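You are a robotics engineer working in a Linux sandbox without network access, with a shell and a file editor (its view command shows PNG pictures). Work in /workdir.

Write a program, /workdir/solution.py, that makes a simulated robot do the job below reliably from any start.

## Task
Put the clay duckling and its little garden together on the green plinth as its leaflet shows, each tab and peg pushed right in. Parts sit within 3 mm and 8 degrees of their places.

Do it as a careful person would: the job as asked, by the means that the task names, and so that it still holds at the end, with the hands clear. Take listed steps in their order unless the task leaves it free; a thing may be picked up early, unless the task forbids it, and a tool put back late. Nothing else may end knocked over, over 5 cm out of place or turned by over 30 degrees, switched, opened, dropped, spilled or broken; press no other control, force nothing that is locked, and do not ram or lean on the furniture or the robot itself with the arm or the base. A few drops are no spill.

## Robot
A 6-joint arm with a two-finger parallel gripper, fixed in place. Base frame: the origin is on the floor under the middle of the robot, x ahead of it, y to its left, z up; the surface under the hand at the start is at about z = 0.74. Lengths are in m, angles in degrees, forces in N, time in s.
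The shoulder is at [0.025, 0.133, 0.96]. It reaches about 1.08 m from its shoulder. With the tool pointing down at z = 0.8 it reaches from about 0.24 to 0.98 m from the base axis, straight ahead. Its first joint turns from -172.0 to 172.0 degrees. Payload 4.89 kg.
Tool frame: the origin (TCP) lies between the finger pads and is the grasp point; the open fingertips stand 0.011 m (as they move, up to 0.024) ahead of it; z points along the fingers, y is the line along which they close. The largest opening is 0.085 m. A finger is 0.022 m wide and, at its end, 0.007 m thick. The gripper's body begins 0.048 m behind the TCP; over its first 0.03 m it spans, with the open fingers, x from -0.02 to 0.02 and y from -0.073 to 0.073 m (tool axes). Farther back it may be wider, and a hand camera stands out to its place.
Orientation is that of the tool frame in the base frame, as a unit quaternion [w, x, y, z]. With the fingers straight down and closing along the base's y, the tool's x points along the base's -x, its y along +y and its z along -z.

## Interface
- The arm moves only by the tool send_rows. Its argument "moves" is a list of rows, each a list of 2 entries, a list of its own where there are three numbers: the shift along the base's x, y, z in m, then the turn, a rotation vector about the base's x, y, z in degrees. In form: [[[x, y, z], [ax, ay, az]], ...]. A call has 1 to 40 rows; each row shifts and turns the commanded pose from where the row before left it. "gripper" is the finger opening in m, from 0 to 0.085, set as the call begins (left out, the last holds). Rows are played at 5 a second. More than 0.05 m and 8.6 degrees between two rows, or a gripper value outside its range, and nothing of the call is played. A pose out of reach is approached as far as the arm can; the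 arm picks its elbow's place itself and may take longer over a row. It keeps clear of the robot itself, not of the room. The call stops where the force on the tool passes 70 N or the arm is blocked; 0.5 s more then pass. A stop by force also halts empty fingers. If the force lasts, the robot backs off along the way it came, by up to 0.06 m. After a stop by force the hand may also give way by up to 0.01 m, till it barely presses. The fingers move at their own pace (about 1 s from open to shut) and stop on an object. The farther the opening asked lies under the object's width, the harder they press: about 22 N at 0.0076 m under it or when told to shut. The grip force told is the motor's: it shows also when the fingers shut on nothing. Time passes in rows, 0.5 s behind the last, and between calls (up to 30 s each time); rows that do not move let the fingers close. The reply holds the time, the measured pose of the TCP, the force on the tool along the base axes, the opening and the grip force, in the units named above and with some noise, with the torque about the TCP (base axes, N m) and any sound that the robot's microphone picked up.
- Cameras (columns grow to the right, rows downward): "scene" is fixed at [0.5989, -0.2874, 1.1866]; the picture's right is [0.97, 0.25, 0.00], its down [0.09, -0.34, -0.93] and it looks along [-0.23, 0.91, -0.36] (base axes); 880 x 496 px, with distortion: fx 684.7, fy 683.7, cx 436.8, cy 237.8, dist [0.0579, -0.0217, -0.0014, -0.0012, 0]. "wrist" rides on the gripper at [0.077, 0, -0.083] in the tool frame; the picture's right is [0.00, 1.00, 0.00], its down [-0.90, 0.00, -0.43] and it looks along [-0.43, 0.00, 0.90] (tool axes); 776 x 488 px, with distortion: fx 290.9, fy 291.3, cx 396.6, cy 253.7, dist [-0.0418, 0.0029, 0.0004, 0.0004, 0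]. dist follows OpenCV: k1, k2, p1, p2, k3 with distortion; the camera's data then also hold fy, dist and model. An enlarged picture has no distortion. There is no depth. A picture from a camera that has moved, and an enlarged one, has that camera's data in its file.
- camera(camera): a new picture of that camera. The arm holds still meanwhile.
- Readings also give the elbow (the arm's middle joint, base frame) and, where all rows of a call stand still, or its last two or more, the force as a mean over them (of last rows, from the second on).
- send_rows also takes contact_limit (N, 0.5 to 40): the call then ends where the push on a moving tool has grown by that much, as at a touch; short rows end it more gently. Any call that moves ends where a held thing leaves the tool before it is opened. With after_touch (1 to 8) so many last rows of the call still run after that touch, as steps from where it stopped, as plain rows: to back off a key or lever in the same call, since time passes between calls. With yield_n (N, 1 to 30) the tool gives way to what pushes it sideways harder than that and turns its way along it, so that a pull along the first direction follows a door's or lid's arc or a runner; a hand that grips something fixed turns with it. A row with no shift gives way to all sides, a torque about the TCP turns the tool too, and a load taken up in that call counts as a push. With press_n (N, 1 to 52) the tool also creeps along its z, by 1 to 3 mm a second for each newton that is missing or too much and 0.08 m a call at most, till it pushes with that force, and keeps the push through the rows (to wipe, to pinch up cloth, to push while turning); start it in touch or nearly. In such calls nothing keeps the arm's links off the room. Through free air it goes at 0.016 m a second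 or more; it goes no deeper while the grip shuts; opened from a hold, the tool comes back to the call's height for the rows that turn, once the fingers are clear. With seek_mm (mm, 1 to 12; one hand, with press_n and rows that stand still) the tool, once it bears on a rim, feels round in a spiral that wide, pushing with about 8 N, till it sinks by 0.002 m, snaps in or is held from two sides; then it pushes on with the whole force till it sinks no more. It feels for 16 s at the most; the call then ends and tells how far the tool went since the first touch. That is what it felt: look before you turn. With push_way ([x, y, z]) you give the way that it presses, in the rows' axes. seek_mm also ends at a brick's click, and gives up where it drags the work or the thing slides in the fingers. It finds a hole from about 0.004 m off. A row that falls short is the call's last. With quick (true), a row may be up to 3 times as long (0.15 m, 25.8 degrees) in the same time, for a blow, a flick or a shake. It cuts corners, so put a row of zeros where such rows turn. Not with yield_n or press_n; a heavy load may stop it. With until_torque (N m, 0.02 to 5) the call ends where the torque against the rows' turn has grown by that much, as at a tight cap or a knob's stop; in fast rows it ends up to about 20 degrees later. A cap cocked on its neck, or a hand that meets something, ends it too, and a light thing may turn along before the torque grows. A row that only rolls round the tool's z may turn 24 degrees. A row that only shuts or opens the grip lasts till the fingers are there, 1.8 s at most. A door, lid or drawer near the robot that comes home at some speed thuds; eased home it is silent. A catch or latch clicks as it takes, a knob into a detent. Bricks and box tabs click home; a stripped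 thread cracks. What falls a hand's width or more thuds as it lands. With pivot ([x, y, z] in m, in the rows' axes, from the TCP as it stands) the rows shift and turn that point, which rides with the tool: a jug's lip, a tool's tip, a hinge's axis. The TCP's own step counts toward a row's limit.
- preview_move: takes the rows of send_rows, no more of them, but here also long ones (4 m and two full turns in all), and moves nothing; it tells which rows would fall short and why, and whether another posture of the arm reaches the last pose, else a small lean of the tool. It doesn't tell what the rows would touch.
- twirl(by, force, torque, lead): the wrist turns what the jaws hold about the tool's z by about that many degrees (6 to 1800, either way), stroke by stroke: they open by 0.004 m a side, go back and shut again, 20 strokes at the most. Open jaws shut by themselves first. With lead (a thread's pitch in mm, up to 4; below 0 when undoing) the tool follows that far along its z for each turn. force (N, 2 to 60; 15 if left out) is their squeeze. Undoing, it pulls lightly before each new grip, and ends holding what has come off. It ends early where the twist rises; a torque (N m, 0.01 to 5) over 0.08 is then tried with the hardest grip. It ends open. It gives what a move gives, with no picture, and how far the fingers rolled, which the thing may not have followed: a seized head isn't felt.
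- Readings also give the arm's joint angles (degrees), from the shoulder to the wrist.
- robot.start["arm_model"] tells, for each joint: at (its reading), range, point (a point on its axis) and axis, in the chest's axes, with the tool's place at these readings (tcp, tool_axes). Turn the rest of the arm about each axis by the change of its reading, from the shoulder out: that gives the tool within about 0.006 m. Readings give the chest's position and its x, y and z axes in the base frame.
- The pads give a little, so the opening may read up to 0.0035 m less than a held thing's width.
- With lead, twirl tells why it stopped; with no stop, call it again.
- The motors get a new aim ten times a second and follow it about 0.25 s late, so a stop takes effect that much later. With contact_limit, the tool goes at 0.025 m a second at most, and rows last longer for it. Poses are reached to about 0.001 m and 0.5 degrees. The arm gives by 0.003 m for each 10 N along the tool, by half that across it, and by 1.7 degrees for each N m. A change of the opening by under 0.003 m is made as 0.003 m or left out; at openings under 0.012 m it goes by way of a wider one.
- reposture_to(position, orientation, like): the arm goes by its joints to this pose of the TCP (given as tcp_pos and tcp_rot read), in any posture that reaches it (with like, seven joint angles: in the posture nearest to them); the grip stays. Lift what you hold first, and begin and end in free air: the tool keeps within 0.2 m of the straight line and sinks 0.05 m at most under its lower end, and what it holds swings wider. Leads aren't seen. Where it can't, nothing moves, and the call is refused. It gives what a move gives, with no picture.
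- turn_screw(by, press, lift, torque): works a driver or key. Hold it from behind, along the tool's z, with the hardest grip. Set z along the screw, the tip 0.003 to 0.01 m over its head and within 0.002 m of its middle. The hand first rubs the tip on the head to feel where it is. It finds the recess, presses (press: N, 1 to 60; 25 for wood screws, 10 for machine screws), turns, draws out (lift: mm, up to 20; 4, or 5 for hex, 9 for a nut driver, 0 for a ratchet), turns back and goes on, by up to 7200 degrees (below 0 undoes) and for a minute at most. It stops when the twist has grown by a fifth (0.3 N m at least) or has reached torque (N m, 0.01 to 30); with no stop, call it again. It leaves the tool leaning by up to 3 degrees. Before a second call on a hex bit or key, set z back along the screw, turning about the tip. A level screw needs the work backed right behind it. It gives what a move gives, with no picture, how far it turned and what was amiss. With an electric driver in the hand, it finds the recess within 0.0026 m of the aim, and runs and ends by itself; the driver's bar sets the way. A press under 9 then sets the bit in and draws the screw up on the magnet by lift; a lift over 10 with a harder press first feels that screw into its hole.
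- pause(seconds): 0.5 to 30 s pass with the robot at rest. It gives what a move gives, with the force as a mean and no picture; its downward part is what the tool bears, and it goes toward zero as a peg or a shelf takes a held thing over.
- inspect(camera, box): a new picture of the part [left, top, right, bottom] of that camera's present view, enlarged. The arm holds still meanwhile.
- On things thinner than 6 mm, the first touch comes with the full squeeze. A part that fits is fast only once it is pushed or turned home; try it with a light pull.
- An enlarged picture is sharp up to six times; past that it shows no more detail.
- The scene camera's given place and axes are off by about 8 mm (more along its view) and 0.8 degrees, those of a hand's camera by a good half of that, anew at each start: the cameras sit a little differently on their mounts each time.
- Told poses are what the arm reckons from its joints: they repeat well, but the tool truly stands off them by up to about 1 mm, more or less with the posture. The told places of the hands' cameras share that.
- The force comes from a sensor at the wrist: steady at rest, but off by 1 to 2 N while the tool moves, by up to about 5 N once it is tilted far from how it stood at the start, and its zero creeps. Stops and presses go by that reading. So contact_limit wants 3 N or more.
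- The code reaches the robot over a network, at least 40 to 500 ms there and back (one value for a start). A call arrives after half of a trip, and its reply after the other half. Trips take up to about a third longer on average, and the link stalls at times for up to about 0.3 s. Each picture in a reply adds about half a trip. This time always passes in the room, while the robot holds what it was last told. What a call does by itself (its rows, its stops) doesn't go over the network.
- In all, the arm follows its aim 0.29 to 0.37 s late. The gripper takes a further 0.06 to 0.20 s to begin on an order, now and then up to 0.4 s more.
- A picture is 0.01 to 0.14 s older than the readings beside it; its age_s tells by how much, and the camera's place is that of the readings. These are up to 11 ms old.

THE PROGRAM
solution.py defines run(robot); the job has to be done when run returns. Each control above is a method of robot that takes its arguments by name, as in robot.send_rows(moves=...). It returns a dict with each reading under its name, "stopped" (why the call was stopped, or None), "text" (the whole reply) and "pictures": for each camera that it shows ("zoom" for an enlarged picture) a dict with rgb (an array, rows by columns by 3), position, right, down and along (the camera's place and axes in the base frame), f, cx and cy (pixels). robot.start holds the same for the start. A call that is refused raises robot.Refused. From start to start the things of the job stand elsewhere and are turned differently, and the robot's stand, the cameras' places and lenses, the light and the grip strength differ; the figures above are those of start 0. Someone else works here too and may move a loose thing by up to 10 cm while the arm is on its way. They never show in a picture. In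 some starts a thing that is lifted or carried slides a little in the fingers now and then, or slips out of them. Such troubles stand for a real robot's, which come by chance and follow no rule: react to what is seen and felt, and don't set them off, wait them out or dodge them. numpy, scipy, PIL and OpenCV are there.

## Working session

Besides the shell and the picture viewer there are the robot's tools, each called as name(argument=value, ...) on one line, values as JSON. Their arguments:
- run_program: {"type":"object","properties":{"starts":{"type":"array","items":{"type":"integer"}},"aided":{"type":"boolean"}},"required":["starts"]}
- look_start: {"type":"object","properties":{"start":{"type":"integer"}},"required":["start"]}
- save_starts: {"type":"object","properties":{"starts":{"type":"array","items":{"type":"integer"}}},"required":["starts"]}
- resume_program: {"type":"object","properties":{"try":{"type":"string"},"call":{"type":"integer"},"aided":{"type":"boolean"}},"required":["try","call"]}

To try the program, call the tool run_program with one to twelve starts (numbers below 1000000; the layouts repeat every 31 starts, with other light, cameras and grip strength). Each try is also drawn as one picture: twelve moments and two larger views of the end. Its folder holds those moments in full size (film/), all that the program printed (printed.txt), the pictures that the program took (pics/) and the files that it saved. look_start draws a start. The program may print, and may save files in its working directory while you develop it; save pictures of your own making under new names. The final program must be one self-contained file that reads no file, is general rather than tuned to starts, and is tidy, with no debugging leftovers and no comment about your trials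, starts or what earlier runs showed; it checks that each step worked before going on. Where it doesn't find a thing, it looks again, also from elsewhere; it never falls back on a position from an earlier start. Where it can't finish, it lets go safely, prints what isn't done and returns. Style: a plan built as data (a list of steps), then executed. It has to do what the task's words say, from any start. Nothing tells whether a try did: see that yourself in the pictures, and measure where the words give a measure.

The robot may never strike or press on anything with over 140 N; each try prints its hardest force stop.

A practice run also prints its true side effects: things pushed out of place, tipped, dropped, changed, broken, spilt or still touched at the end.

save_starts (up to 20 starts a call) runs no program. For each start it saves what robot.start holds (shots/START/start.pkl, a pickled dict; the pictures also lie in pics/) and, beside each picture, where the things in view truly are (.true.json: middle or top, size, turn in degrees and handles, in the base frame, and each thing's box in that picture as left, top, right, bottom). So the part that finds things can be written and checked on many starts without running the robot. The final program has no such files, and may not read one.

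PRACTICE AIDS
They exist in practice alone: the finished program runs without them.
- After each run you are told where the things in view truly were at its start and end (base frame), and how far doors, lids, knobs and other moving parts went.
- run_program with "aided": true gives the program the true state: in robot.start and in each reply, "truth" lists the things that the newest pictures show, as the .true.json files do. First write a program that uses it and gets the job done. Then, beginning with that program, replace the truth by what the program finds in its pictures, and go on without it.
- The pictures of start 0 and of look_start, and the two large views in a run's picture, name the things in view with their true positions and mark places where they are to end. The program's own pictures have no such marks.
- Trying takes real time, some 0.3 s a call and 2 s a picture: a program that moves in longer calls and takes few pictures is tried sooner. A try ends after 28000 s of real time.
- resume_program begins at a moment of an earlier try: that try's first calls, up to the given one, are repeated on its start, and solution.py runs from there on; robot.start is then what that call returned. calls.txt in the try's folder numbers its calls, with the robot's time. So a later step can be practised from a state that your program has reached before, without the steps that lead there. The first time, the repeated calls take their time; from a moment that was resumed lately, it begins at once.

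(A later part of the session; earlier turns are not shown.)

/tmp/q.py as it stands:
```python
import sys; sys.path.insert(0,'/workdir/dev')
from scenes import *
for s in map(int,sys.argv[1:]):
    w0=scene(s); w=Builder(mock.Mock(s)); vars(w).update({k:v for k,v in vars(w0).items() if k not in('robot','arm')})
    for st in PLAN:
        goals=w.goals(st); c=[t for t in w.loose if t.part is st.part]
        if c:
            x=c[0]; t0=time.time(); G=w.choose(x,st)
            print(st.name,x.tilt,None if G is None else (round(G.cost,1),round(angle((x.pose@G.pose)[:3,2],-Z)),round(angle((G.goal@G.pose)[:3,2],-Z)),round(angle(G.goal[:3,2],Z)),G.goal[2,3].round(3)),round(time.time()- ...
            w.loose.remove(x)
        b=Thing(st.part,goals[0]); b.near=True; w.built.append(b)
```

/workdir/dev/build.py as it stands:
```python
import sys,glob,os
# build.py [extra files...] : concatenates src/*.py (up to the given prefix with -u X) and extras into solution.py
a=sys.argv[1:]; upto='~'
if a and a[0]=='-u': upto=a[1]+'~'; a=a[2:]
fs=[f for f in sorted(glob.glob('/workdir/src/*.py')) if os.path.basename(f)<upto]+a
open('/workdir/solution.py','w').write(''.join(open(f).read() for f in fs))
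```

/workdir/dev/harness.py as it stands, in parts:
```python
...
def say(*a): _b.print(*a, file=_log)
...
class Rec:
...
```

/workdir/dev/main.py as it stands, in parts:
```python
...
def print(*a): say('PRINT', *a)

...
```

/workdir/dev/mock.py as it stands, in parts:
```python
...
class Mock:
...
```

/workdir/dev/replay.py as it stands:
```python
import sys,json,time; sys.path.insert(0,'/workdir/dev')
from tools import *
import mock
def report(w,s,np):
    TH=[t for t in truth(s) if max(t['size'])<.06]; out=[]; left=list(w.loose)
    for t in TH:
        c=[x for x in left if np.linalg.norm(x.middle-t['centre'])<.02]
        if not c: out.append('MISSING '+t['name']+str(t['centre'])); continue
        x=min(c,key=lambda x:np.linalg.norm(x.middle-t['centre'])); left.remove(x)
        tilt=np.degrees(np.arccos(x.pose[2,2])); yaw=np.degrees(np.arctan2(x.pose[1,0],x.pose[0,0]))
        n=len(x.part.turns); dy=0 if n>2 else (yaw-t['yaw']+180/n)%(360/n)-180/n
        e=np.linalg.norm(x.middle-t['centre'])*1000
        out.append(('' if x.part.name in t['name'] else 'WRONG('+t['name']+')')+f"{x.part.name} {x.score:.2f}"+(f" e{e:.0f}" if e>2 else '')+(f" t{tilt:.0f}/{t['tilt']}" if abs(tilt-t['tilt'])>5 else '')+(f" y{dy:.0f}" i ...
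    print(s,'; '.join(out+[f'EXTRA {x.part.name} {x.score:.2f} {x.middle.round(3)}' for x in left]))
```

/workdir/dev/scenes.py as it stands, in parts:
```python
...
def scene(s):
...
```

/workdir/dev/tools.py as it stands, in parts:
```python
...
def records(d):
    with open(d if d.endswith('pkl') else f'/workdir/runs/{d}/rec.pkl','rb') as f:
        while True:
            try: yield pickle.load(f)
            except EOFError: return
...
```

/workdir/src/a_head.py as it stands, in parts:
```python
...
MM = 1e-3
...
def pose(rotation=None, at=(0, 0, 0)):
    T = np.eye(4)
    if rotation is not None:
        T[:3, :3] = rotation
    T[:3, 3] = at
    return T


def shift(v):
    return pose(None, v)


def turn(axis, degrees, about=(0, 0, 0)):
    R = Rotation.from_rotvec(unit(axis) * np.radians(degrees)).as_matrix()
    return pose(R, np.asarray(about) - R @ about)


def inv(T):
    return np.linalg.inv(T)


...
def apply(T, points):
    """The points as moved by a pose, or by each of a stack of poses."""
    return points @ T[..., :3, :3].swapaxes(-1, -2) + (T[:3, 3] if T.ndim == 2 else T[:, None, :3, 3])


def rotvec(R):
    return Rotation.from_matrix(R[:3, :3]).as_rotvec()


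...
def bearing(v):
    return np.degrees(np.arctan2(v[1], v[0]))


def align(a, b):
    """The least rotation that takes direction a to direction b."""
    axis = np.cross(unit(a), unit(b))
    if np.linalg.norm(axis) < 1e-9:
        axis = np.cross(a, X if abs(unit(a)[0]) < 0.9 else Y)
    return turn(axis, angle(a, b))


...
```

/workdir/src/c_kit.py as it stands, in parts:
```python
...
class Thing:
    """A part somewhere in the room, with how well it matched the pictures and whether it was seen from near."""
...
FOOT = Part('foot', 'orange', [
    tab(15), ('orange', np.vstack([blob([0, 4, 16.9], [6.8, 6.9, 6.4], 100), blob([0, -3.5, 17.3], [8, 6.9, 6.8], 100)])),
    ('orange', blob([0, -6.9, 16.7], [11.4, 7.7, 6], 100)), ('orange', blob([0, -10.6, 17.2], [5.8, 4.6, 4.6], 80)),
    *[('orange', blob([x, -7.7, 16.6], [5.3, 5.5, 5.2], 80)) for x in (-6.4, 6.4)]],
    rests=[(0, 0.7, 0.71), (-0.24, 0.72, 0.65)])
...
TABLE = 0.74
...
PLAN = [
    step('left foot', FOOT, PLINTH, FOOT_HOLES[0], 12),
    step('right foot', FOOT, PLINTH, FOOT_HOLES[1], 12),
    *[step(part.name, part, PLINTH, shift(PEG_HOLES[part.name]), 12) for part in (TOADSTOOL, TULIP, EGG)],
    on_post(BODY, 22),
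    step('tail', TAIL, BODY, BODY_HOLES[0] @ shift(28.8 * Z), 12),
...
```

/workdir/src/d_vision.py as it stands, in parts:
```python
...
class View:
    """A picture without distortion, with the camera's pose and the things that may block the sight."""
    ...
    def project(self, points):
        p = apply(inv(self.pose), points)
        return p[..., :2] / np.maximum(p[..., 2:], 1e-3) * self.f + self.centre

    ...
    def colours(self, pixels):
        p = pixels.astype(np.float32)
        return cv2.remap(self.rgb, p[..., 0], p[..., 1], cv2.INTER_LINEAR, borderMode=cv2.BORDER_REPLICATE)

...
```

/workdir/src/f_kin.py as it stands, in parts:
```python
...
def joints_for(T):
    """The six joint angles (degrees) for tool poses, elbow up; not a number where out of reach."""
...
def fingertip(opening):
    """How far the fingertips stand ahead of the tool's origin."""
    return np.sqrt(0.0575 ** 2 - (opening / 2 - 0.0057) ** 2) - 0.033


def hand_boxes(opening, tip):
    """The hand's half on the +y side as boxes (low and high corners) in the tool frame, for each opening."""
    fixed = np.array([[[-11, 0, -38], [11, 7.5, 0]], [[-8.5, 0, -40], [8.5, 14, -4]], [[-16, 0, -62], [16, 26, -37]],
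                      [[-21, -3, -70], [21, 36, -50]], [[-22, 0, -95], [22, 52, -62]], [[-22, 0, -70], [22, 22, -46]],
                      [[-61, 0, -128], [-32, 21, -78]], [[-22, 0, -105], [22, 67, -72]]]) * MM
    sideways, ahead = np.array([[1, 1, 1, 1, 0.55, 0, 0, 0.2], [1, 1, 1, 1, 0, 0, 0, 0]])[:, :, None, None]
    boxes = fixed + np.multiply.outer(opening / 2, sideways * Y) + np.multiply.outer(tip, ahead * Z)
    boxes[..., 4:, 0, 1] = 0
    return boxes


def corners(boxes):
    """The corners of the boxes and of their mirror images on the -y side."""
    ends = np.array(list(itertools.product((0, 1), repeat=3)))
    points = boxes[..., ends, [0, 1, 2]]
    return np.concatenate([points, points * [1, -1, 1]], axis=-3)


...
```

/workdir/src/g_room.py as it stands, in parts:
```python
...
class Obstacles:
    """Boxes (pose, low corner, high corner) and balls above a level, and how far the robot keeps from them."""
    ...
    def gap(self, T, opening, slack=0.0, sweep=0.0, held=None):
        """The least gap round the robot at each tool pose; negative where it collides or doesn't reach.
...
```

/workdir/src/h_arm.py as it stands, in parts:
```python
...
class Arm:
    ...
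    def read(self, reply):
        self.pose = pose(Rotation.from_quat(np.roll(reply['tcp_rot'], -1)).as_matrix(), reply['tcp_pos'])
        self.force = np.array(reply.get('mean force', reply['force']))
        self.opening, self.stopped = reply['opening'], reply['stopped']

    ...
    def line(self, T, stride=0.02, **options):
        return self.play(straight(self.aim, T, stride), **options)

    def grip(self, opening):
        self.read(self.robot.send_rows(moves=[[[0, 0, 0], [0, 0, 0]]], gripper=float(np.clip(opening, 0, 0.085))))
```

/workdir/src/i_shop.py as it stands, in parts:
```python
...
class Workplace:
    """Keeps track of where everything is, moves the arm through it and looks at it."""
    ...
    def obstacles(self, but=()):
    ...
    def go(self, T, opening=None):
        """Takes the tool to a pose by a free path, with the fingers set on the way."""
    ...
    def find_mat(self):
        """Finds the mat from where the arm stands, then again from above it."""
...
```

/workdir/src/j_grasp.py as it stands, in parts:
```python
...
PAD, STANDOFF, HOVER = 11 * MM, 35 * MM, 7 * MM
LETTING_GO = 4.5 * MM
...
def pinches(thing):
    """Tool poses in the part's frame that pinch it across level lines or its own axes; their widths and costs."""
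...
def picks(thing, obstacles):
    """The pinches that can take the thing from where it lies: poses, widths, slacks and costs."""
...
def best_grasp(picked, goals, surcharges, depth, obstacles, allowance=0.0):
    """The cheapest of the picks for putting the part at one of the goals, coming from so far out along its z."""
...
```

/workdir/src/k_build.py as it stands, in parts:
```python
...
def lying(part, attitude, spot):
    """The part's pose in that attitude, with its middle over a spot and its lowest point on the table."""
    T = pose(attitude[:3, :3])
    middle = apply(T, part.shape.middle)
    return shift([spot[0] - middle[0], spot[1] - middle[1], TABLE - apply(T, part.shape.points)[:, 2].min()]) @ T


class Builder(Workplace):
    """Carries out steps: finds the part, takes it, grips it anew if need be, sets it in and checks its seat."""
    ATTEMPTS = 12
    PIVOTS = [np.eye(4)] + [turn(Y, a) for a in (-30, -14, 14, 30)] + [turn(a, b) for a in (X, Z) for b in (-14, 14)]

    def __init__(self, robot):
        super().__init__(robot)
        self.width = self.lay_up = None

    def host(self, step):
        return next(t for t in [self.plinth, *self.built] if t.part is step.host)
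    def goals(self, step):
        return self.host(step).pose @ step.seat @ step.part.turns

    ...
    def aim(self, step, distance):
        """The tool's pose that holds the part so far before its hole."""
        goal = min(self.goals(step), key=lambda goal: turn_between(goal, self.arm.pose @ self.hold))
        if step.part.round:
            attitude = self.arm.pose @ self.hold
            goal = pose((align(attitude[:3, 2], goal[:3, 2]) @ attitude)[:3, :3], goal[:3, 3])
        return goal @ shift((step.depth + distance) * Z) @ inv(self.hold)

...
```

```bash
cd /workdir && cat > /tmp/f.py <<'E'
import sys; sys.path.insert(0,'/workdir/dev')
from scenes import *
w0=scene(6); w=Builder(mock.Mock(6)); vars(w).update({k:v for k,v in vars(w0).items() if k not in('robot','arm')})
w.loose=[]; ob=w.obstacles(); st=PLAN[0]; spot=apply(w.mat.pose,np.array([.1,-.22,0])); goal=w.goals(st)[0]
print('plinth yaw',bearing(w.plinth.pose[:3,0]))
for up in FOOT.rests:
  for yaw in range(0,360,45):
    x=Thing(FOOT,lying(FOOT,turn(Z,yaw)@align(up,Z),spot)); pk=picks(x,ob); G=best_grasp(pk,w.goals(st),0,st.depth,ob)
    print(up,yaw,len(pk[0]),None if G is None else round(G.cost,1))
x=Thing(FOOT,lying(FOOT,align(FOOT.rests[0],Z),spot)); G,width,cost=pinches(x)
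bare=Obstacles(TABLE,[],[np.zeros((0,4))])
k=np.flatnonzero(abs(G[:,0,1])>0.9999)
T=x.pose@G[k]; g1=bare.gap(T,width[k],4.5*MM,STANDOFF); g2=ob.gap(goal@G[k],width[k],LETTING_GO,STANDOFF); g3=ob.gap(goal@shift(.019*Z)@G[k],width[k]); 
for i in np.flatnonzero((g2>-2*MM)&(g1>-2*MM)): print(G[k[i],:3,1],G[k[i],:3,2],G[k[i],:3,3]*1000,round(cost[k[i]],1),np.array([g1[i],g2[i],g3[i]])*1000,joints_for(goal@G[k[i]]))
E
python3 /tmp/f.py
```

```text
plinth yaw -68.00000000000001
[0.   0.7  0.71] 0 1336 4.7
[0.   0.7  0.71] 45 1418 3.0
[0.   0.7  0.71] 90 1333 3.0
[0.   0.7  0.71] 135 981 3.0
[0.   0.7  0.71] 180 1355 3.0
[0.   0.7  0.71] 225 1418 3.0
[0.   0.7  0.71] 270 1341 3.0
[0.   0.7  0.71] 315 957 None
[-0.24  0.72  0.65] 0 1159 5.5
[-0.24  0.72  0.65] 45 1162 5.5
[-0.24  0.72  0.65] 90 930 5.5
[-0.24  0.72  0.65] 135 958 5.5
[-0.24  0.72  0.65] 180 1157 5.5
[-0.24  0.72  0.65] 225 1164 5.5
[-0.24  0.72  0.65] 270 934 6.3
[-0.24  0.72  0.65] 315 903 None
[-1.  0. -0.] [ 0.    0.27 -0.96] [ 0.01 -8.09 37.42] 0.9 [-0.06 -0.83 18.17] [ 50.42  40.46  95.53 147.13 100.72  43.37]
[-1.  0. -0.] [ 0.    0.27 -0.96] [ 0.01 -8.09 37.42] 0.9 [-0.06 -0.83 18.17] [ 50.42  40.46  95.53 147.13 100.72  43.37]
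[-1.  0. -0.] [ 0.    0.14 -0.99] [ 0.01 -5.37 37.31] 0.9 [-0.06 -0.17 18.83] [ 48.39  40.79  91.73 138.38  95.32  42.12]
[-1.  0. -0.] [ 0.    0.14 -0.99] [ 0.01 -5.37 37.31] 0.9 [-0.06 -0.17 18.83] [ 48.39  40.79  91.73 138.38  95.32  42.12]
[-1.  0. -0.] [ 0.    0.01 -1.  ] [ 0.01 -2.7  38.25] 2.0 [ 1.05  1.98 15.11] [ 46.47  41.76  87.35 129.42  90.26  40.47]
[-1.  0. -0.] [ 0.    0.01 -1.  ] [ 0.01 -2.69 36.85] 0.9 [ 0.06  0.58 15.11] [ 46.47  41.88  87.38 129.58  90.26  40.47]
[-1.  0. -0.] [ 0.    0.01 -1.  ] [ 0.01  0.3  38.27] 2.0 [ 3.18  2.   12.11] [ 46.31  41.96  86.96 129.24  90.26  40.31]
[-1.  0. -0.] [ 0.    0.01 -1.  ] [ 0.01  0.31 36.87] 1.6 [ 2.19  0.6  12.11] [ 46.31  42.08  87.   129.39  90.26  40.31]
[-1.  0. -0.] [ 0.    0.01 -1.  ] [ 0.01 -2.7  38.25] 2.0 [ 1.05  1.98 15.11] [ 46.47  41.76  87.35 129.42  90.26  40.47]
[-1.  0. -0.] [ 0.    0.01 -1.  ] [ 0.01 -2.69 36.85] 0.9 [ 0.06  0.58 15.11] [ 46.47  41.88  87.38 129.58  90.26  40.47]
[-1.  0. -0.] [ 0.    0.01 -1.  ] [ 0.01  0.3  38.27] 2.0 [ 3.18  2.   12.11] [ 46.31  41.96  86.96 129.24  90.26  40.31]
[-1.  0. -0.] [ 0.    0.01 -1.  ] [ 0.01  0.31 36.87] 1.6 [ 2.19  0.6  12.11] [ 46.31  42.08  87.   129.39  90.26  40.31]
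[-1.  0. -0.] [ 0.   -0.12 -0.99] [ 0.01  3.06 37.06] 2.0 [ 3.25 -1.59  2.21] [ 44.53  43.83  82.04 120.31  85.59  38.31]
[-1. -0.  0.] [ 0.   -0.12 -0.99] [ 0.01  3.06 37.06] 2.0 [ 3.25 -1.59  2.21] [ 44.53  43.83  82.04 120.31  85.59  38.31]
[1. 0. 0.] [ 0.   -0.12 -0.99] [ 0.01  3.06 37.06] 2.0 [ 3.25 -1.59  2.21] [  44.53   43.83   82.04  120.31   85.59 -141.69]
[1. 0. 0.] [ 0.   -0.12 -0.99] [ 0.01  0.08 37.43] 2.0 [1.42 0.06 5.21] [  44.68   43.58   82.45  120.49   85.57 -141.54]
[1. 0. 0.] [ 0.   -0.12 -0.99] [ 0.01 -0.09 36.04] 0.9 [ 0.31 -1.32  5.21] [  44.68   43.68   82.51  120.65   85.57 -141.53]
[1. 0. 0.] [ 0.   -0.12 -0.99] [ 0.01 -4.88 38.05] 2.0 [-1.62  0.68 10.21] [  44.93   43.18   83.13  120.78   85.55 -141.29]
[1. 0. 0.] [ 0.   -0.12 -0.99] [ 0.01  3.06 37.06] 2.0 [ 3.25 -1.59  2.21] [  44.53   43.83   82.04  120.31   85.59 -141.69]
[1. 0. 0.] [ 0.   -0.12 -0.99] [ 0.01  0.08 37.43] 2.0 [1.42 0.06 5.21] [  44.68   43.58   82.45  120.49   85.57 -141.54]
[1. 0. 0.] [ 0.   -0.12 -0.99] [ 0.01 -0.09 36.04] 0.9 [ 0.31 -1.32  5.21] [  44.68   43.68   82.51  120.65   85.57 -141.53]
[1. 0. 0.] [ 0.   -0.12 -0.99] [ 0.01 -4.88 38.05] 2.0 [-1.62  0.68 10.21] [  44.93   43.18   83.13  120.78   85.55 -141.29]
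[1. 0. 0.] [ 0.    0.01 -1.  ] [ 0.01  0.3  38.27] 2.0 [ 3.18  2.   12.11] [  46.31   41.96   86.96  129.24   90.26 -139.69]
[1. 0. 0.] [ 0.    0.01 -1.  ] [ 0.01  0.31 36.87] 1.6 [ 2.19  0.6  12.11] [  46.31   42.08   87.    129.39   90.26 -139.69]
[1. 0. 0.] [ 0.    0.01 -1.  ] [ 0.01 -2.7  38.25] 2.0 [ 1.05  1.98 15.11] [  46.47   41.76   87.35  129.42   90.26 -139.53]
[1. 0. 0.] [ 0.    0.01 -1.  ] [ 0.01 -2.69 36.85] 0.9 [ 0.06  0.58 15.11] [  46.47   41.88   87.38  129.58   90.26 -139.53]
[1. 0. 0.] [ 0.    0.01 -1.  ] [ 0.01  0.3  38.27] 2.0 [ 3.18  2.   12.11] [  46.31   41.96   86.96  129.24   90.26 -139.69]
[1. 0. 0.] [ 0.    0.01 -1.  ] [ 0.01  0.31 36.87] 1.6 [ 2.19  0.6  12.11] [  46.31   42.08   87.    129.39   90.26 -139.69]
[1. 0. 0.] [ 0.    0.01 -1.  ] [ 0.01 -2.7  38.25] 2.0 [ 1.05  1.98 15.11] [  46.47   41.76   87.35  129.42   90.26 -139.53]
[1. 0. 0.] [ 0.    0.01 -1.  ] [ 0.01 -2.69 36.85] 0.9 [ 0.06  0.58 15.11] [  46.47   41.88   87.38  129.58   90.26 -139.53]
[1. 0. 0.] [ 0.    0.14 -0.99] [ 0.01 -2.59 39.11] 2.0 [ 3.17  1.63 19.94] [  48.23   40.8    91.37  138.04   95.3  -138.04]
[1. 0. 0.] [ 0.    0.14 -0.99] [ 0.01 -2.4  37.72] 1.6 [ 2.32  0.25 19.25] [  48.22   40.94   91.37  138.18   95.3  -138.05]
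[1. 0. 0.] [ 0.    0.14 -0.99] [ 0.01 -5.56 38.7 ] 2.0 [ 0.79  1.22 20.22] [  48.4    40.65   91.73  138.24   95.32 -137.87]
[1. 0. 0.] [ 0.    0.14 -0.99] [ 0.01 -5.37 37.31] 0.9 [-0.06 -0.17 18.83] [  48.39   40.79   91.73  138.38   95.32 -137.88]
[1. 0. 0.] [ 0.    0.14 -0.99] [ 0.01 -2.59 39.11] 2.0 [ 3.17  1.63 19.94] [  48.23   40.8    91.37  138.04   95.3  -138.04]
[1. 0. 0.] [ 0.    0.14 -0.99] [ 0.01 -2.4  37.72] 1.6 [ 2.32  0.25 19.25] [  48.22   40.94   91.37  138.18   95.3  -138.05]
[1. 0. 0.] [ 0.    0.14 -0.99] [ 0.01 -5.56 38.7 ] 2.0 [ 0.79  1.22 20.22] [  48.4    40.65   91.73  138.24   95.32 -137.87]
[1. 0. 0.] [ 0.    0.14 -0.99] [ 0.01 -5.37 37.31] 0.9 [-0.06 -0.17 18.83] [  48.39   40.79   91.73  138.38   95.32 -137.88]
[1. 0. 0.] [ 0.    0.27 -0.96] [ 0.01 -5.57 39.56] 2.0 [ 3.24  1.32 20.32] [  50.26   40.4    95.22  146.78  100.68 -136.79]
[1. 0. 0.] [ 0.    0.27 -0.96] [ 0.01 -5.2  38.21] 1.6 [ 2.54 -0.03 18.97] [  50.24   40.55   95.2   146.92  100.68 -136.81]
[1. 0. 0.] [ 0.    0.27 -0.96] [ 0.01 -8.46 38.77] 2.0 [ 0.64  0.52 19.52] [  50.44   40.31   95.55  146.99  100.72 -136.61]
[1. 0. 0.] [ 0.    0.27 -0.96] [ 0.01 -8.09 37.42] 0.9 [-0.06 -0.83 18.17] [  50.42   40.46   95.53  147.13  100.72 -136.63]
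[1. 0. 0.] [ 0.    0.27 -0.96] [ 0.01 -5.57 39.56] 2.0 [ 3.24  1.32 20.32] [  50.26   40.4    95.22  146.78  100.68 -136.79]
[1. 0. 0.] [ 0.    0.27 -0.96] [ 0.01 -5.2  38.21] 1.6 [ 2.54 -0.03 18.97] [  50.24   40.55   95.2   146.92  100.68 -136.81]
[1. 0. 0.] [ 0.    0.27 -0.96] [ 0.01 -8.46 38.77] 2.0 [ 0.64  0.52 19.52] [  50.44   40.31   95.55  146.99  100.72 -136.61]
[1. 0. 0.] [ 0.    0.27 -0.96] [ 0.01 -8.09 37.42] 0.9 [-0.06 -0.83 18.17] [  50.42   40.46   95.53  147.13  100.72 -136.63]
```

```bash
cd /workdir && cat > /tmp/h.py <<'E'
import sys; sys.path.insert(0,'/workdir/dev')
from near import *
n=0
for r in records('010_start0'):
    if r[0]=='send_rows': last=r[2]
    if r[0]=='state' and r[1]=='survey': st=r[2]
    if r[0]=='inspect' and r[1]['camera']=='wrist':
        n+=1
        if n==3: pic=r[2]['pictures']['zoom']; rd=last
st=st if isinstance(st,dict) else st[-1]
w=Workplace(mock.Mock(0)); w.arm.read(rd); v=View(pic,st['mounts']['wrist'],1.6)
# rectify onto the plane x=+11 mm and x=+7 of the tool frame
ims=[]
for x in (11,7):
    ys,zs=np.meshgrid(np.arange(25,85,.1),np.arange(25,-60,-.1))
    P=np.stack([0*ys+x,ys,zs],-1)*MM
    im=v.colours(v.project(apply(w.arm.pose,P.reshape(-1,3))).reshape(*ys.shape,2))
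    im=np.ascontiguousarray(np.clip((im/255)**.6*255,0,255)[:,:,::-1].astype(np.uint8))
    for lo,hi in hand_boxes(w.arm.opening,fingertip(w.arm.opening))[:4]*1000:
        cv2.rectangle(im,(int((lo[1]-25)*10),int((25-lo[2])*10)),(int((hi[1]-25)*10),int((25-hi[2])*10)),(0,255,0),1)
    ims.append(im)
cv2.imwrite('/tmp/a.png',np.hstack(ims)); print(w.arm.opening)
E
python3 /tmp/h.py
```

```text
0.0853
```

View /tmp/a.png

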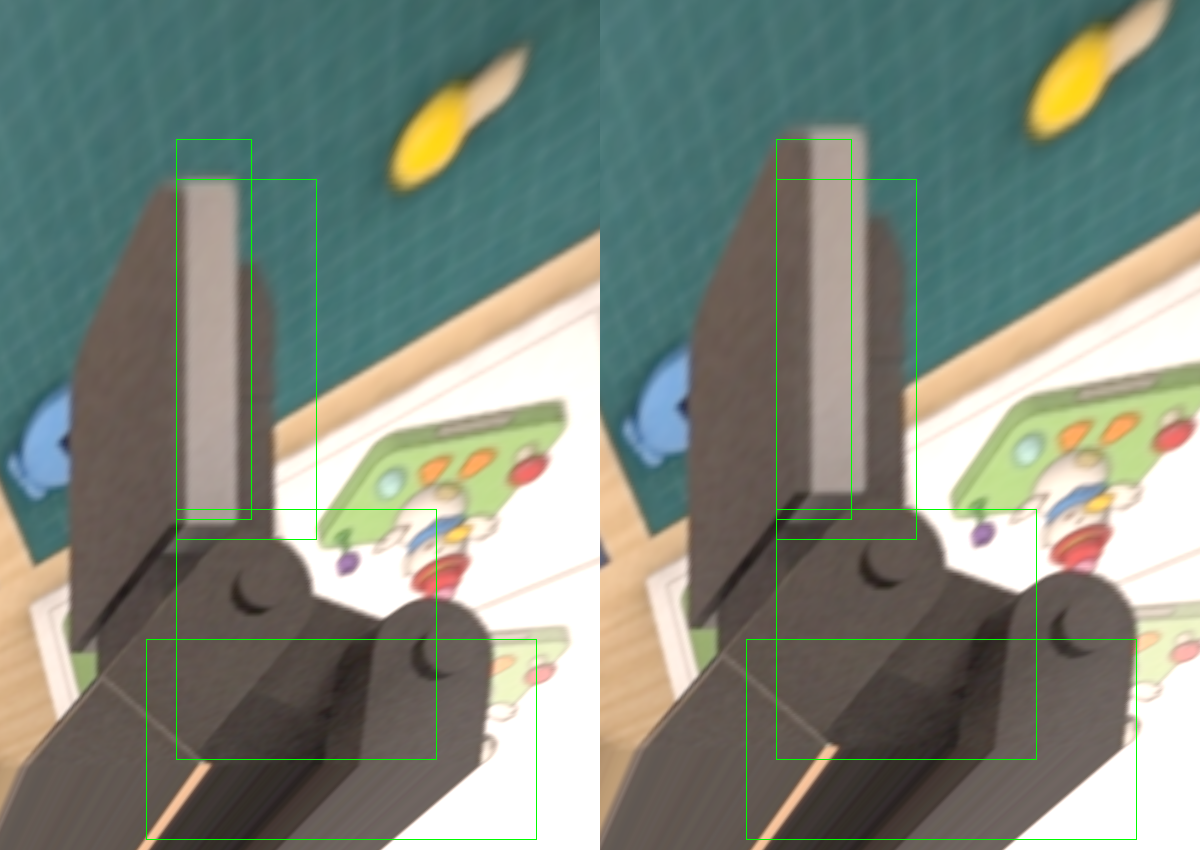

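```bash
cd /workdir && cat > /tmp/e2.py <<'E'

def run(robot):
    r=Rec(robot); w=Builder(r); w.find_mat()
    spot=apply(w.mat.pose,np.array([0.2,-0.27,0])); arm=w.arm
    base=pose(np.diag([-1.,1,-1]),spot)
    w.go(shift(.2*Z)@base,0.085)
    def touch(R,op):
        T=pose(R[:3,:3],spot)
        P=apply(T,corners(hand_boxes(np.float64(op),fingertip(op))).reshape(-1,3)); T=shift((TABLE-P[:,2].min())*Z)@T
        arm.line(shift(.04*Z)@pose(T[:3,:3],arm.aim[:3,3]*[1,1,0]+T[2,3]*Z)); arm.grip(op); arm.line(shift(.006*Z)@T); arm.tare=arm.force; out=[]
        for k in range(22):
            arm.line(shift(-.0007*Z)@arm.aim,touching=True); f=(arm.force-arm.tare)[2]; out.append(((arm.pose-T)[2,3]*1000,(arm.aim-T)[2,3]*1000,f))
            if f>5: break
        say(op,arm.opening,np.round(out[-5:],2).tolist()); arm.line(shift(.03*Z)@arm.aim)
    for op in (0.085,0.05,0.022,0.0): touch(base,op)
    for a in (45,): touch(base@turn(Y,a*(1 if (base@turn(Y,a))[2,0]>0 else -1)),0.022)
    for a in (20,40): touch(base@turn(X,a),0.022)
    arm.line(shift(.1*Z)@arm.aim)
E
python3 dev/build.py dev/harness.py /tmp/e2.py
```

```text
(no output)
```

run_program(starts=[0,9], aided=true)

```text
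start 0: the program ran to its end; ended at 195 s after 124 calls; force stops 0; side effects: none; picture: runs/011_start0/film.png
truly, at the start (base frame, m): green plinth middle [0.46, 0.582, 0.802], turned -44.0 degrees; duckling foot middle [0.161, 0.567, 0.748], turned 44.0 degrees; duckling foot middle [0.363, 0.532, 0.748], turned -175.0 degrees; clay toadstool middle [0.495, 0.694, 0.762], turned -17.0 degrees; clay tulip middle [0.455, 0.853, 0.747], turned -157.0 degrees; egg ornament middle [0.435, 0.768, 0.76], turned -144.0 degrees; duckling body middle [0.363, 0.427, 0.763], turned -88.0 degrees; duckling wing middle [0.218, 0.555, 0.746], turned -28.0 degrees; duckling wing middle [0.376, 0.829, 0.746], turned 129.0 degrees; duckling tail middle [0.295, 0.747, 0.746], turned 77.0 degrees; bow collar middle [0.687, 0.46, 0.745], turned 59.0 degrees; duckling head middle [0.529, 0.471, 0.758], turned 77.0 degrees; duckling beak middle [0.587, 0.537, 0.745], turned 45.0 degrees; duckling hat middle [0.591, 0.345, 0.751], turned -173.0 degrees; hat bobble middle [0.569, 0.629, 0.752], turned -154.0 degrees; carousel bunny middle [0.623, 0.237, 0.786], turned -45.0 degrees
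truly, at the end (base frame, m): green plinth middle [0.46, 0.582, 0.802], turned -44.0 degrees; duckling foot middle [0.161, 0.567, 0.748], turned 44.0 degrees; duckling foot middle [0.363, 0.532, 0.748], turned -175.0 degrees; clay toadstool middle [0.495, 0.694, 0.762], turned -17.0 degrees; clay tulip middle [0.455, 0.853, 0.747], turned -157.0 degrees; egg ornament middle [0.435, 0.768, 0.76], turned -144.0 degrees; duckling body middle [0.363, 0.427, 0.763], turned -88.0 degrees; duckling wing middle [0.218, 0.555, 0.746], turned -28.0 degrees; duckling wing middle [0.376, 0.829, 0.746], turned 129.0 degrees; duckling tail middle [0.295, 0.747, 0.746], turned 77.0 degrees; bow collar middle [0.687, 0.46, 0.745], turned 59.0 degrees; duckling head middle [0.529, 0.471, 0.758], turned 77.0 degrees; duckling beak middle [0.587, 0.537, 0.745], turned 45.0 degrees; duckling hat middle [0.591, 0.345, 0.751], turned -173.0 degrees; hat bobble middle [0.569, 0.629, 0.752], turned -154.0 degrees; carousel bunny middle [0.623, 0.237, 0.786], turned -45.0 degrees

start 9: the program ran to its end; ended at 189 s after 126 calls; force stops 0; side effects: none; picture: runs/011_start9/film.png
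truly, at the start (base frame, m): green plinth middle [0.454, 0.565, 0.802], turned -44.0 degrees; duckling foot middle [0.26, 0.763, 0.748], turned -51.0 degrees; duckling foot middle [0.514, 0.672, 0.748], turned -117.0 degrees; clay toadstool middle [0.222, 0.804, 0.762], turned 83.0 degrees; clay tulip middle [0.469, 0.727, 0.747], turned -101.0 degrees; egg ornament middle [0.436, 0.67, 0.751], turned -116.0 degrees; duckling body middle [0.527, 0.359, 0.763], turned 167.0 degrees; duckling wing middle [0.5, 0.709, 0.746], turned -41.0 degrees; duckling wing middle [0.386, 0.48, 0.747], turned -174.0 degrees; duckling tail middle [0.309, 0.364, 0.746], turned -80.0 degrees; bow collar middle [0.589, 0.536, 0.745], turned 134.0 degrees; duckling head middle [0.621, 0.442, 0.758], turned -128.0 degrees; duckling beak middle [0.235, 0.696, 0.745], turned -146.0 degrees; duckling hat middle [0.559, 0.62, 0.751], turned 117.0 degrees; hat bobble middle [0.385, 0.865, 0.752], turned -150.0 degrees; carousel bunny middle [0.623, 0.237, 0.786], turned -45.0 degrees
truly, at the end (base frame, m): green plinth middle [0.454, 0.565, 0.802], turned -44.0 degrees; duckling foot middle [0.26, 0.763, 0.748], turned -51.0 degrees; duckling foot middle [0.514, 0.672, 0.748], turned -117.0 degrees; clay toadstool middle [0.222, 0.804, 0.762], turned 83.0 degrees; clay tulip middle [0.469, 0.727, 0.747], turned -101.0 degrees; egg ornament middle [0.436, 0.67, 0.751], turned -116.0 degrees; duckling body middle [0.527, 0.359, 0.763], turned 167.0 degrees; duckling wing middle [0.5, 0.709, 0.746], turned -41.0 degrees; duckling wing middle [0.386, 0.48, 0.747], turned -174.0 degrees; duckling tail middle [0.309, 0.364, 0.746], turned -80.0 degrees; bow collar middle [0.589, 0.536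, 0.745], turned 134.0 degrees; duckling head middle [0.621, 0.442, 0.758], turned -128.0 degrees; duckling beak middle [0.235, 0.696, 0.745], turned -146.0 degrees; duckling hat middle [0.559, 0.62, 0.751], turned 117.0 degrees; hat bobble middle [0.385, 0.865, 0.752], turned -150.0 degrees; carousel bunny middle [0.623, 0.237, 0.786], turned -45.0 degrees
```

```bash
cd /workdir && cat runs/011*/log.txt
```

```text
0.085 0.0856 [[0.72, 0.53, 0.12], [-0.08, -0.17, 0.53], [-0.08, -0.87, 0.58], [-0.18, -1.57, 2.84], [-0.18, -2.27, 6.01]]
0.05 0.0505 [[0.04, 0.38, 0.21], [0.14, -0.32, 0.28], [-0.26, -1.02, 2.04], [-0.26, -1.72, 3.12], [-0.36, -2.42, 5.87]]
0.022 0.0223 [[0.64, 0.56, 0.3], [-0.06, -0.14, 1.2], [-0.06, -0.84, 1.05], [-0.16, -1.54, 3.2], [-0.16, -2.24, 6.16]]
0.0 0.0 [[0.28, 0.42, 0.36], [0.28, -0.28, 0.38], [-0.22, -0.98, 1.97], [-0.22, -1.68, 3.43], [-0.22, -2.38, 6.32]]
0.022 0.022 [[0.97, 0.36, 0.79], [-0.03, -0.34, 1.13], [-0.43, -1.04, 3.29], [-0.53, -1.74, 4.84], [-0.53, -2.44, 8.34]]
0.022 0.022 [[-0.62, -0.25, 0.26], [-0.62, -0.95, 0.28], [-1.02, -1.65, 2.23], [-1.02, -2.35, 3.49], [-1.32, -3.05, 5.41]]
0.022 0.0223 [[-2.69, -3.04, 1.88], [-2.99, -3.74, 3.68], [-3.69, -4.44, 4.57], [-3.69, -5.14, 4.44], [-4.19, -5.84, 5.18]]
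0.085 0.0857 [[0.82, 0.23, -0.05], [-0.18, -0.47, 0.31], [-0.58, -1.17, 2.04], [-0.58, -1.87, 3.06], [-0.68, -2.57, 6.2]]
0.05 0.0504 [[1.04, 0.41, 0.38], [0.24, -0.29, 0.8], [-0.66, -0.99, 1.98], [-0.66, -1.69, 3.78], [-0.66, -2.39, 6.63]]
0.022 0.0223 [[0.84, 0.44, 0.08], [-0.06, -0.26, 0.31], [-0.56, -0.96, 1.62], [-0.56, -1.66, 3.43], [-0.56, -2.36, 6.15]]
0.0 0.0 [[-0.52, -0.13, 0.09], [-0.42, -0.83, 0.04], [-0.92, -1.53, 1.41], [-0.92, -2.23, 2.88], [-0.92, -2.93, 5.85]]
0.022 0.0221 [[1.37, 1.15, 1.08], [0.27, 0.45, 0.93], [-0.03, -0.25, 3.05], [-0.13, -0.95, 4.37], [-0.23, -1.65, 8.01]]
0.022 0.0221 [[0.08, -0.34, 0.39], [-1.02, -1.04, 0.73], [-1.52, -1.74, 2.57], [-1.52, -2.44, 4.17], [-1.92, -3.14, 6.04]]
0.022 0.0223 [[-3.99, -4.59, 3.56], [-3.99, -5.29, 3.48], [-4.39, -5.99, 4.55], [-4.79, -6.69, 4.44], [-5.19, -7.39, 5.6]]
```

```bash
cd /workdir && sed -i 's/\[\[\[-11, 0, -38\], \[11, 7.5, 0\]\], \[\[-8.5, 0, -40\], \[8.5, 14, -4\]\]/[[[-11, 0, -38], [11, 7, 0]], [[-8, 0, -40], [8, 12.5, -8]]/' src/f_kin.py && grep -n "fixed = " src/f_kin.py && cat > /tmp/h.py <<'E'
import sys; sys.path.insert(0,'/workdir/dev')
from near import *
ims=[]
for s in (0,3,9,12):
  n=0
  for r in records(f'010_start{s}'):
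    if r[0]=='send_rows': last=r[2]
    if r[0]=='state' and r[1]=='survey': st=r[2]
    if r[0]=='inspect' and r[1]['camera']=='wrist':
        n+=1
        if n==3: pic=r[2]['pictures']['zoom']; rd=last
  st=st if isinstance(st,dict) else st[-1]
  w=Workplace(mock.Mock(0)); w.arm.read(rd); v=View(pic,st['mounts']['wrist'],1.6); print(st['mounts']['wrist'][:3,3]*1000,np.degrees(rotvec(st['mounts']['wrist'])),(inv(w.arm.pose)@v.told)[:3,3])
  for x in (11,):
    ys,zs=np.meshgrid(np.arange(25,65,.1),np.arange(25,-40,-.1))
    P=np.stack([0*ys+x,ys,zs],-1)*MM
    im=v.colours(v.project(apply(w.arm.pose,P.reshape(-1,3))).reshape(*ys.shape,2))
    im=np.ascontiguousarray(np.clip((im/255)**.6*255,0,255)[:,:,::-1].astype(np.uint8))
    for lo,hi in hand_boxes(w.arm.opening,fingertip(w.arm.opening))[:4]*1000:
        cv2.rectangle(im,(int((lo[1]-25)*10),int((25-lo[2])*10)),(int((hi[1]-25)*10),int((25-hi[2])*10)),(0,255,0),1)
    ims.append(im)
cv2.imwrite('/tmp/a.png',np.hstack(ims)); print(w.arm.opening)
E
python3 /tmp/h.py; python3 /tmp/q.py 6 | head -3
```

```text
56:    fixed = np.array([[[-11, 0, -38], [11, 7, 0]], [[-8, 0, -40], [8, 12.5, -8]], [[-16, 0, -62], [16, 26, -37]],
[ 0.36 -3.15  1.24] [ 0.11 -0.39 -0.18] [ 0.08 -0.   -0.08]
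[ 1.54  0.85 -7.8 ] [-0.17 -0.08 -0.18] [ 0.08 -0.   -0.08]
[-1.93  0.56  1.39] [0.01 0.1  0.01] [ 0.08 -0.   -0.08]
[-2.69 -2.59 -5.13] [-0.07  0.15  0.07] [ 0.08  0.   -0.08]
0.0853
left foot 154 None 5.1
right foot 47 (np.float64(7.0), 0, 0, 45, np.float64(0.741)) 1.3
toadstool 1 (np.float64(-0.0), 0, 0, 0, np.float64(0.75)) 2.7Traceback (most recent call last):
  File "/tmp/q.py", line 9, in <module>
    print(st.name,x.tilt,None if G is None else (round(G.cost,1),round(angle((x.pose@G.pose)[:3,2],-Z)),round(angle((G.goal@G.pose)[:3,2],-Z)),round(angle(G.goal[:3,2],Z)),G.goal[2,3].round(3)),round(time.time()-t0,1),flush=True)
    ~~~~~^^^^^^^^^^^^^^^^^^^^^^^^^^^^^^^^^^^^^^^^^^^^^^^^^^^^^^^^^^^^^^^^^^^^^^^^^^^^^^^^^^^^^^^^^^^^^^^^^^^^^^^^^^^^^^^^^^^^^^^^^^^^^^^^^^^^^^^^^^^^^^^^^^^^^^^^^^^^^^^^^^^^^^^^^^^^^^^^^^^^^^^^^^^^^^^^^^^^^^^^^^^^^^^^^^^^^^^^^^^^
BrokenPipeError: [Errno 32] Broken pipe
Exception ignored on flushing sys.stdout:
BrokenPipeError: [Errno 32] Broken pipe
```

View /tmp/a.png

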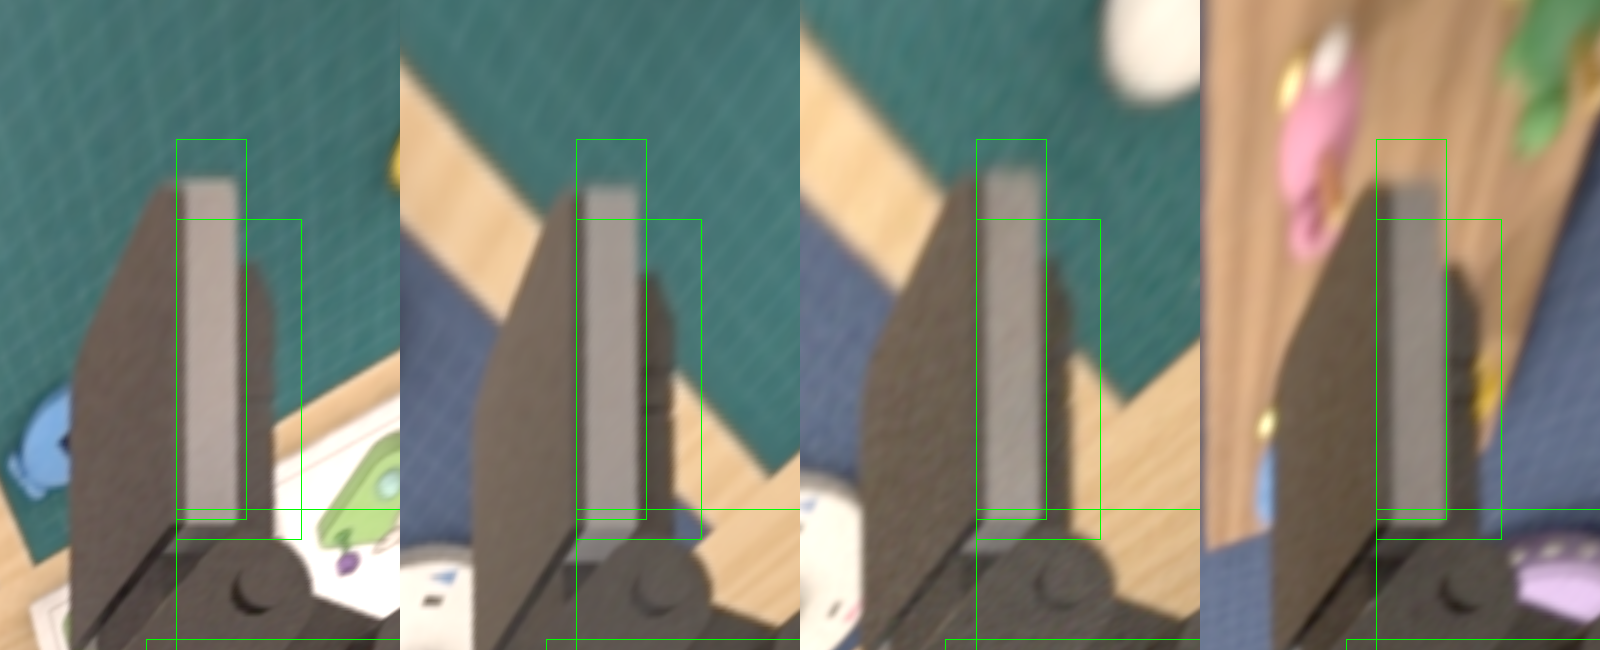

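```bash
cd /workdir && echo "last='egg'" > dev/cfg.py; sed -i 's/ATTEMPTS = 12/ATTEMPTS = 6/' src/k_build.py; python3 dev/build.py dev/harness.py dev/main.py
```

```text
(no output)
```

run_program(starts=[0,9], aided=true)

```text
start 0: the program ran to its end; ended at 444 s after 175 calls; force stops 0; side effects: none; picture: runs/012_start0/film.png
truly, at the start (base frame, m): green plinth middle [0.46, 0.582, 0.802], turned -44.0 degrees; duckling foot middle [0.161, 0.567, 0.748], turned 44.0 degrees; duckling foot middle [0.363, 0.532, 0.748], turned -175.0 degrees; clay toadstool middle [0.495, 0.694, 0.762], turned -17.0 degrees; clay tulip middle [0.455, 0.853, 0.747], turned -157.0 degrees; egg ornament middle [0.435, 0.768, 0.76], turned -144.0 degrees; duckling body middle [0.363, 0.427, 0.763], turned -88.0 degrees; duckling wing middle [0.218, 0.555, 0.746], turned -28.0 degrees; duckling wing middle [0.376, 0.829, 0.746], turned 129.0 degrees; duckling tail middle [0.295, 0.747, 0.746], turned 77.0 degrees; bow collar middle [0.687, 0.46, 0.745], turned 59.0 degrees; duckling head middle [0.529, 0.471, 0.758], turned 77.0 degrees; duckling beak middle [0.587, 0.537, 0.745], turned 45.0 degrees; duckling hat middle [0.591, 0.345, 0.751], turned -173.0 degrees; hat bobble middle [0.569, 0.629, 0.752], turned -154.0 degrees; carousel bunny middle [0.623, 0.237, 0.786], turned -45.0 degrees
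truly, at the end (base frame, m): green plinth middle [0.46, 0.582, 0.802], turned -44.0 degrees; duckling foot middle [0.201, 0.393, 0.751], turned 31.0 degrees; duckling foot middle [0.427, 0.574, 0.762], turned -60.0 degrees; clay toadstool middle [0.495, 0.694, 0.762], turned -17.0 degrees; clay tulip middle [0.455, 0.853, 0.747], turned -157.0 degrees; egg ornament middle [0.435, 0.768, 0.76], turned -144.0 degrees; duckling body middle [0.363, 0.427, 0.763], turned -88.0 degrees; duckling wing middle [0.218, 0.555, 0.746], turned -28.0 degrees; duckling wing middle [0.376, 0.829, 0.746], turned 129.0 degrees; duckling tail middle [0.295, 0.747, 0.746], turned 77.0 degrees; bow collar middle [0.687, 0.46, 0.745], turned 59.0 degrees; duckling head middle [0.529, 0.471, 0.758], turned 77.0 degrees; duckling beak middle [0.587, 0.537, 0.745], turned 45.0 degrees; duckling hat middle [0.591, 0.345, 0.751], turned -173.0 degrees; hat bobble middle [0.569, 0.629, 0.752], turned -154.0 degrees; slotted drying block middle [0.263, 0.673, 0.75], turned -45.0 degrees

start 9: the program ran to its end; ended at 325 s after 142 calls; force stops 0; side effects: none; picture: runs/012_start9/film.png
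truly, at the start (base frame, m): green plinth middle [0.454, 0.565, 0.802], turned -44.0 degrees; duckling foot middle [0.26, 0.763, 0.748], turned -51.0 degrees; duckling foot middle [0.514, 0.672, 0.748], turned -117.0 degrees; clay toadstool middle [0.222, 0.804, 0.762], turned 83.0 degrees; clay tulip middle [0.469, 0.727, 0.747], turned -101.0 degrees; egg ornament middle [0.436, 0.67, 0.751], turned -116.0 degrees; duckling body middle [0.527, 0.359, 0.763], turned 167.0 degrees; duckling wing middle [0.5, 0.709, 0.746], turned -41.0 degrees; duckling wing middle [0.386, 0.48, 0.747], turned -174.0 degrees; duckling tail middle [0.309, 0.364, 0.746], turned -80.0 degrees; bow collar middle [0.589, 0.536, 0.745], turned 134.0 degrees; duckling head middle [0.621, 0.442, 0.758], turned -128.0 degrees; duckling beak middle [0.235, 0.696, 0.745], turned -146.0 degrees; duckling hat middle [0.559, 0.62, 0.751], turned 117.0 degrees; hat bobble middle [0.385, 0.865, 0.752], turned -150.0 degrees; carousel bunny middle [0.623, 0.237, 0.786], turned -45.0 degrees
truly, at the end (base frame, m): green plinth middle [0.454, 0.565, 0.802], turned -44.0 degrees; duckling foot middle [0.401, 0.243, 0.748], turned 2.0 degrees; clay toadstool middle [0.222, 0.804, 0.762], turned 83.0 degrees; duckling body middle [0.527, 0.359, 0.763], turned 167.0 degrees; duckling wing middle [0.386, 0.48, 0.747], turned -174.0 degrees; duckling tail middle [0.309, 0.364, 0.746], turned -80.0 degrees; bow collar middle [0.589, 0.536, 0.745], turned 134.0 degrees; duckling head middle [0.621, 0.442, 0.758], turned -128.0 degrees; hat bobble middle [0.385, 0.865, 0.752], turned -150.0 degrees; carousel bunny middle [0.623, 0.237, 0.786], turned -45.0 degrees; carousel turtle middle [0.663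, 0.273, 0.786], turned -45.0 degrees; carousel drying block middle [0.672, 0.226, 0.75], turned -45.0 degrees; carousel whale middle [0.681, 0.179, 0.786], turned -45.0 degrees; carousel chick middle [0.72, 0.216, 0.786], turned -45.0 degrees; carousel deck middle [0.783, 0.33, 0.754], turned -20.0 degrees; slotted drying block middle [0.206, 0.631, 0.75], turned -37.0 degrees
```

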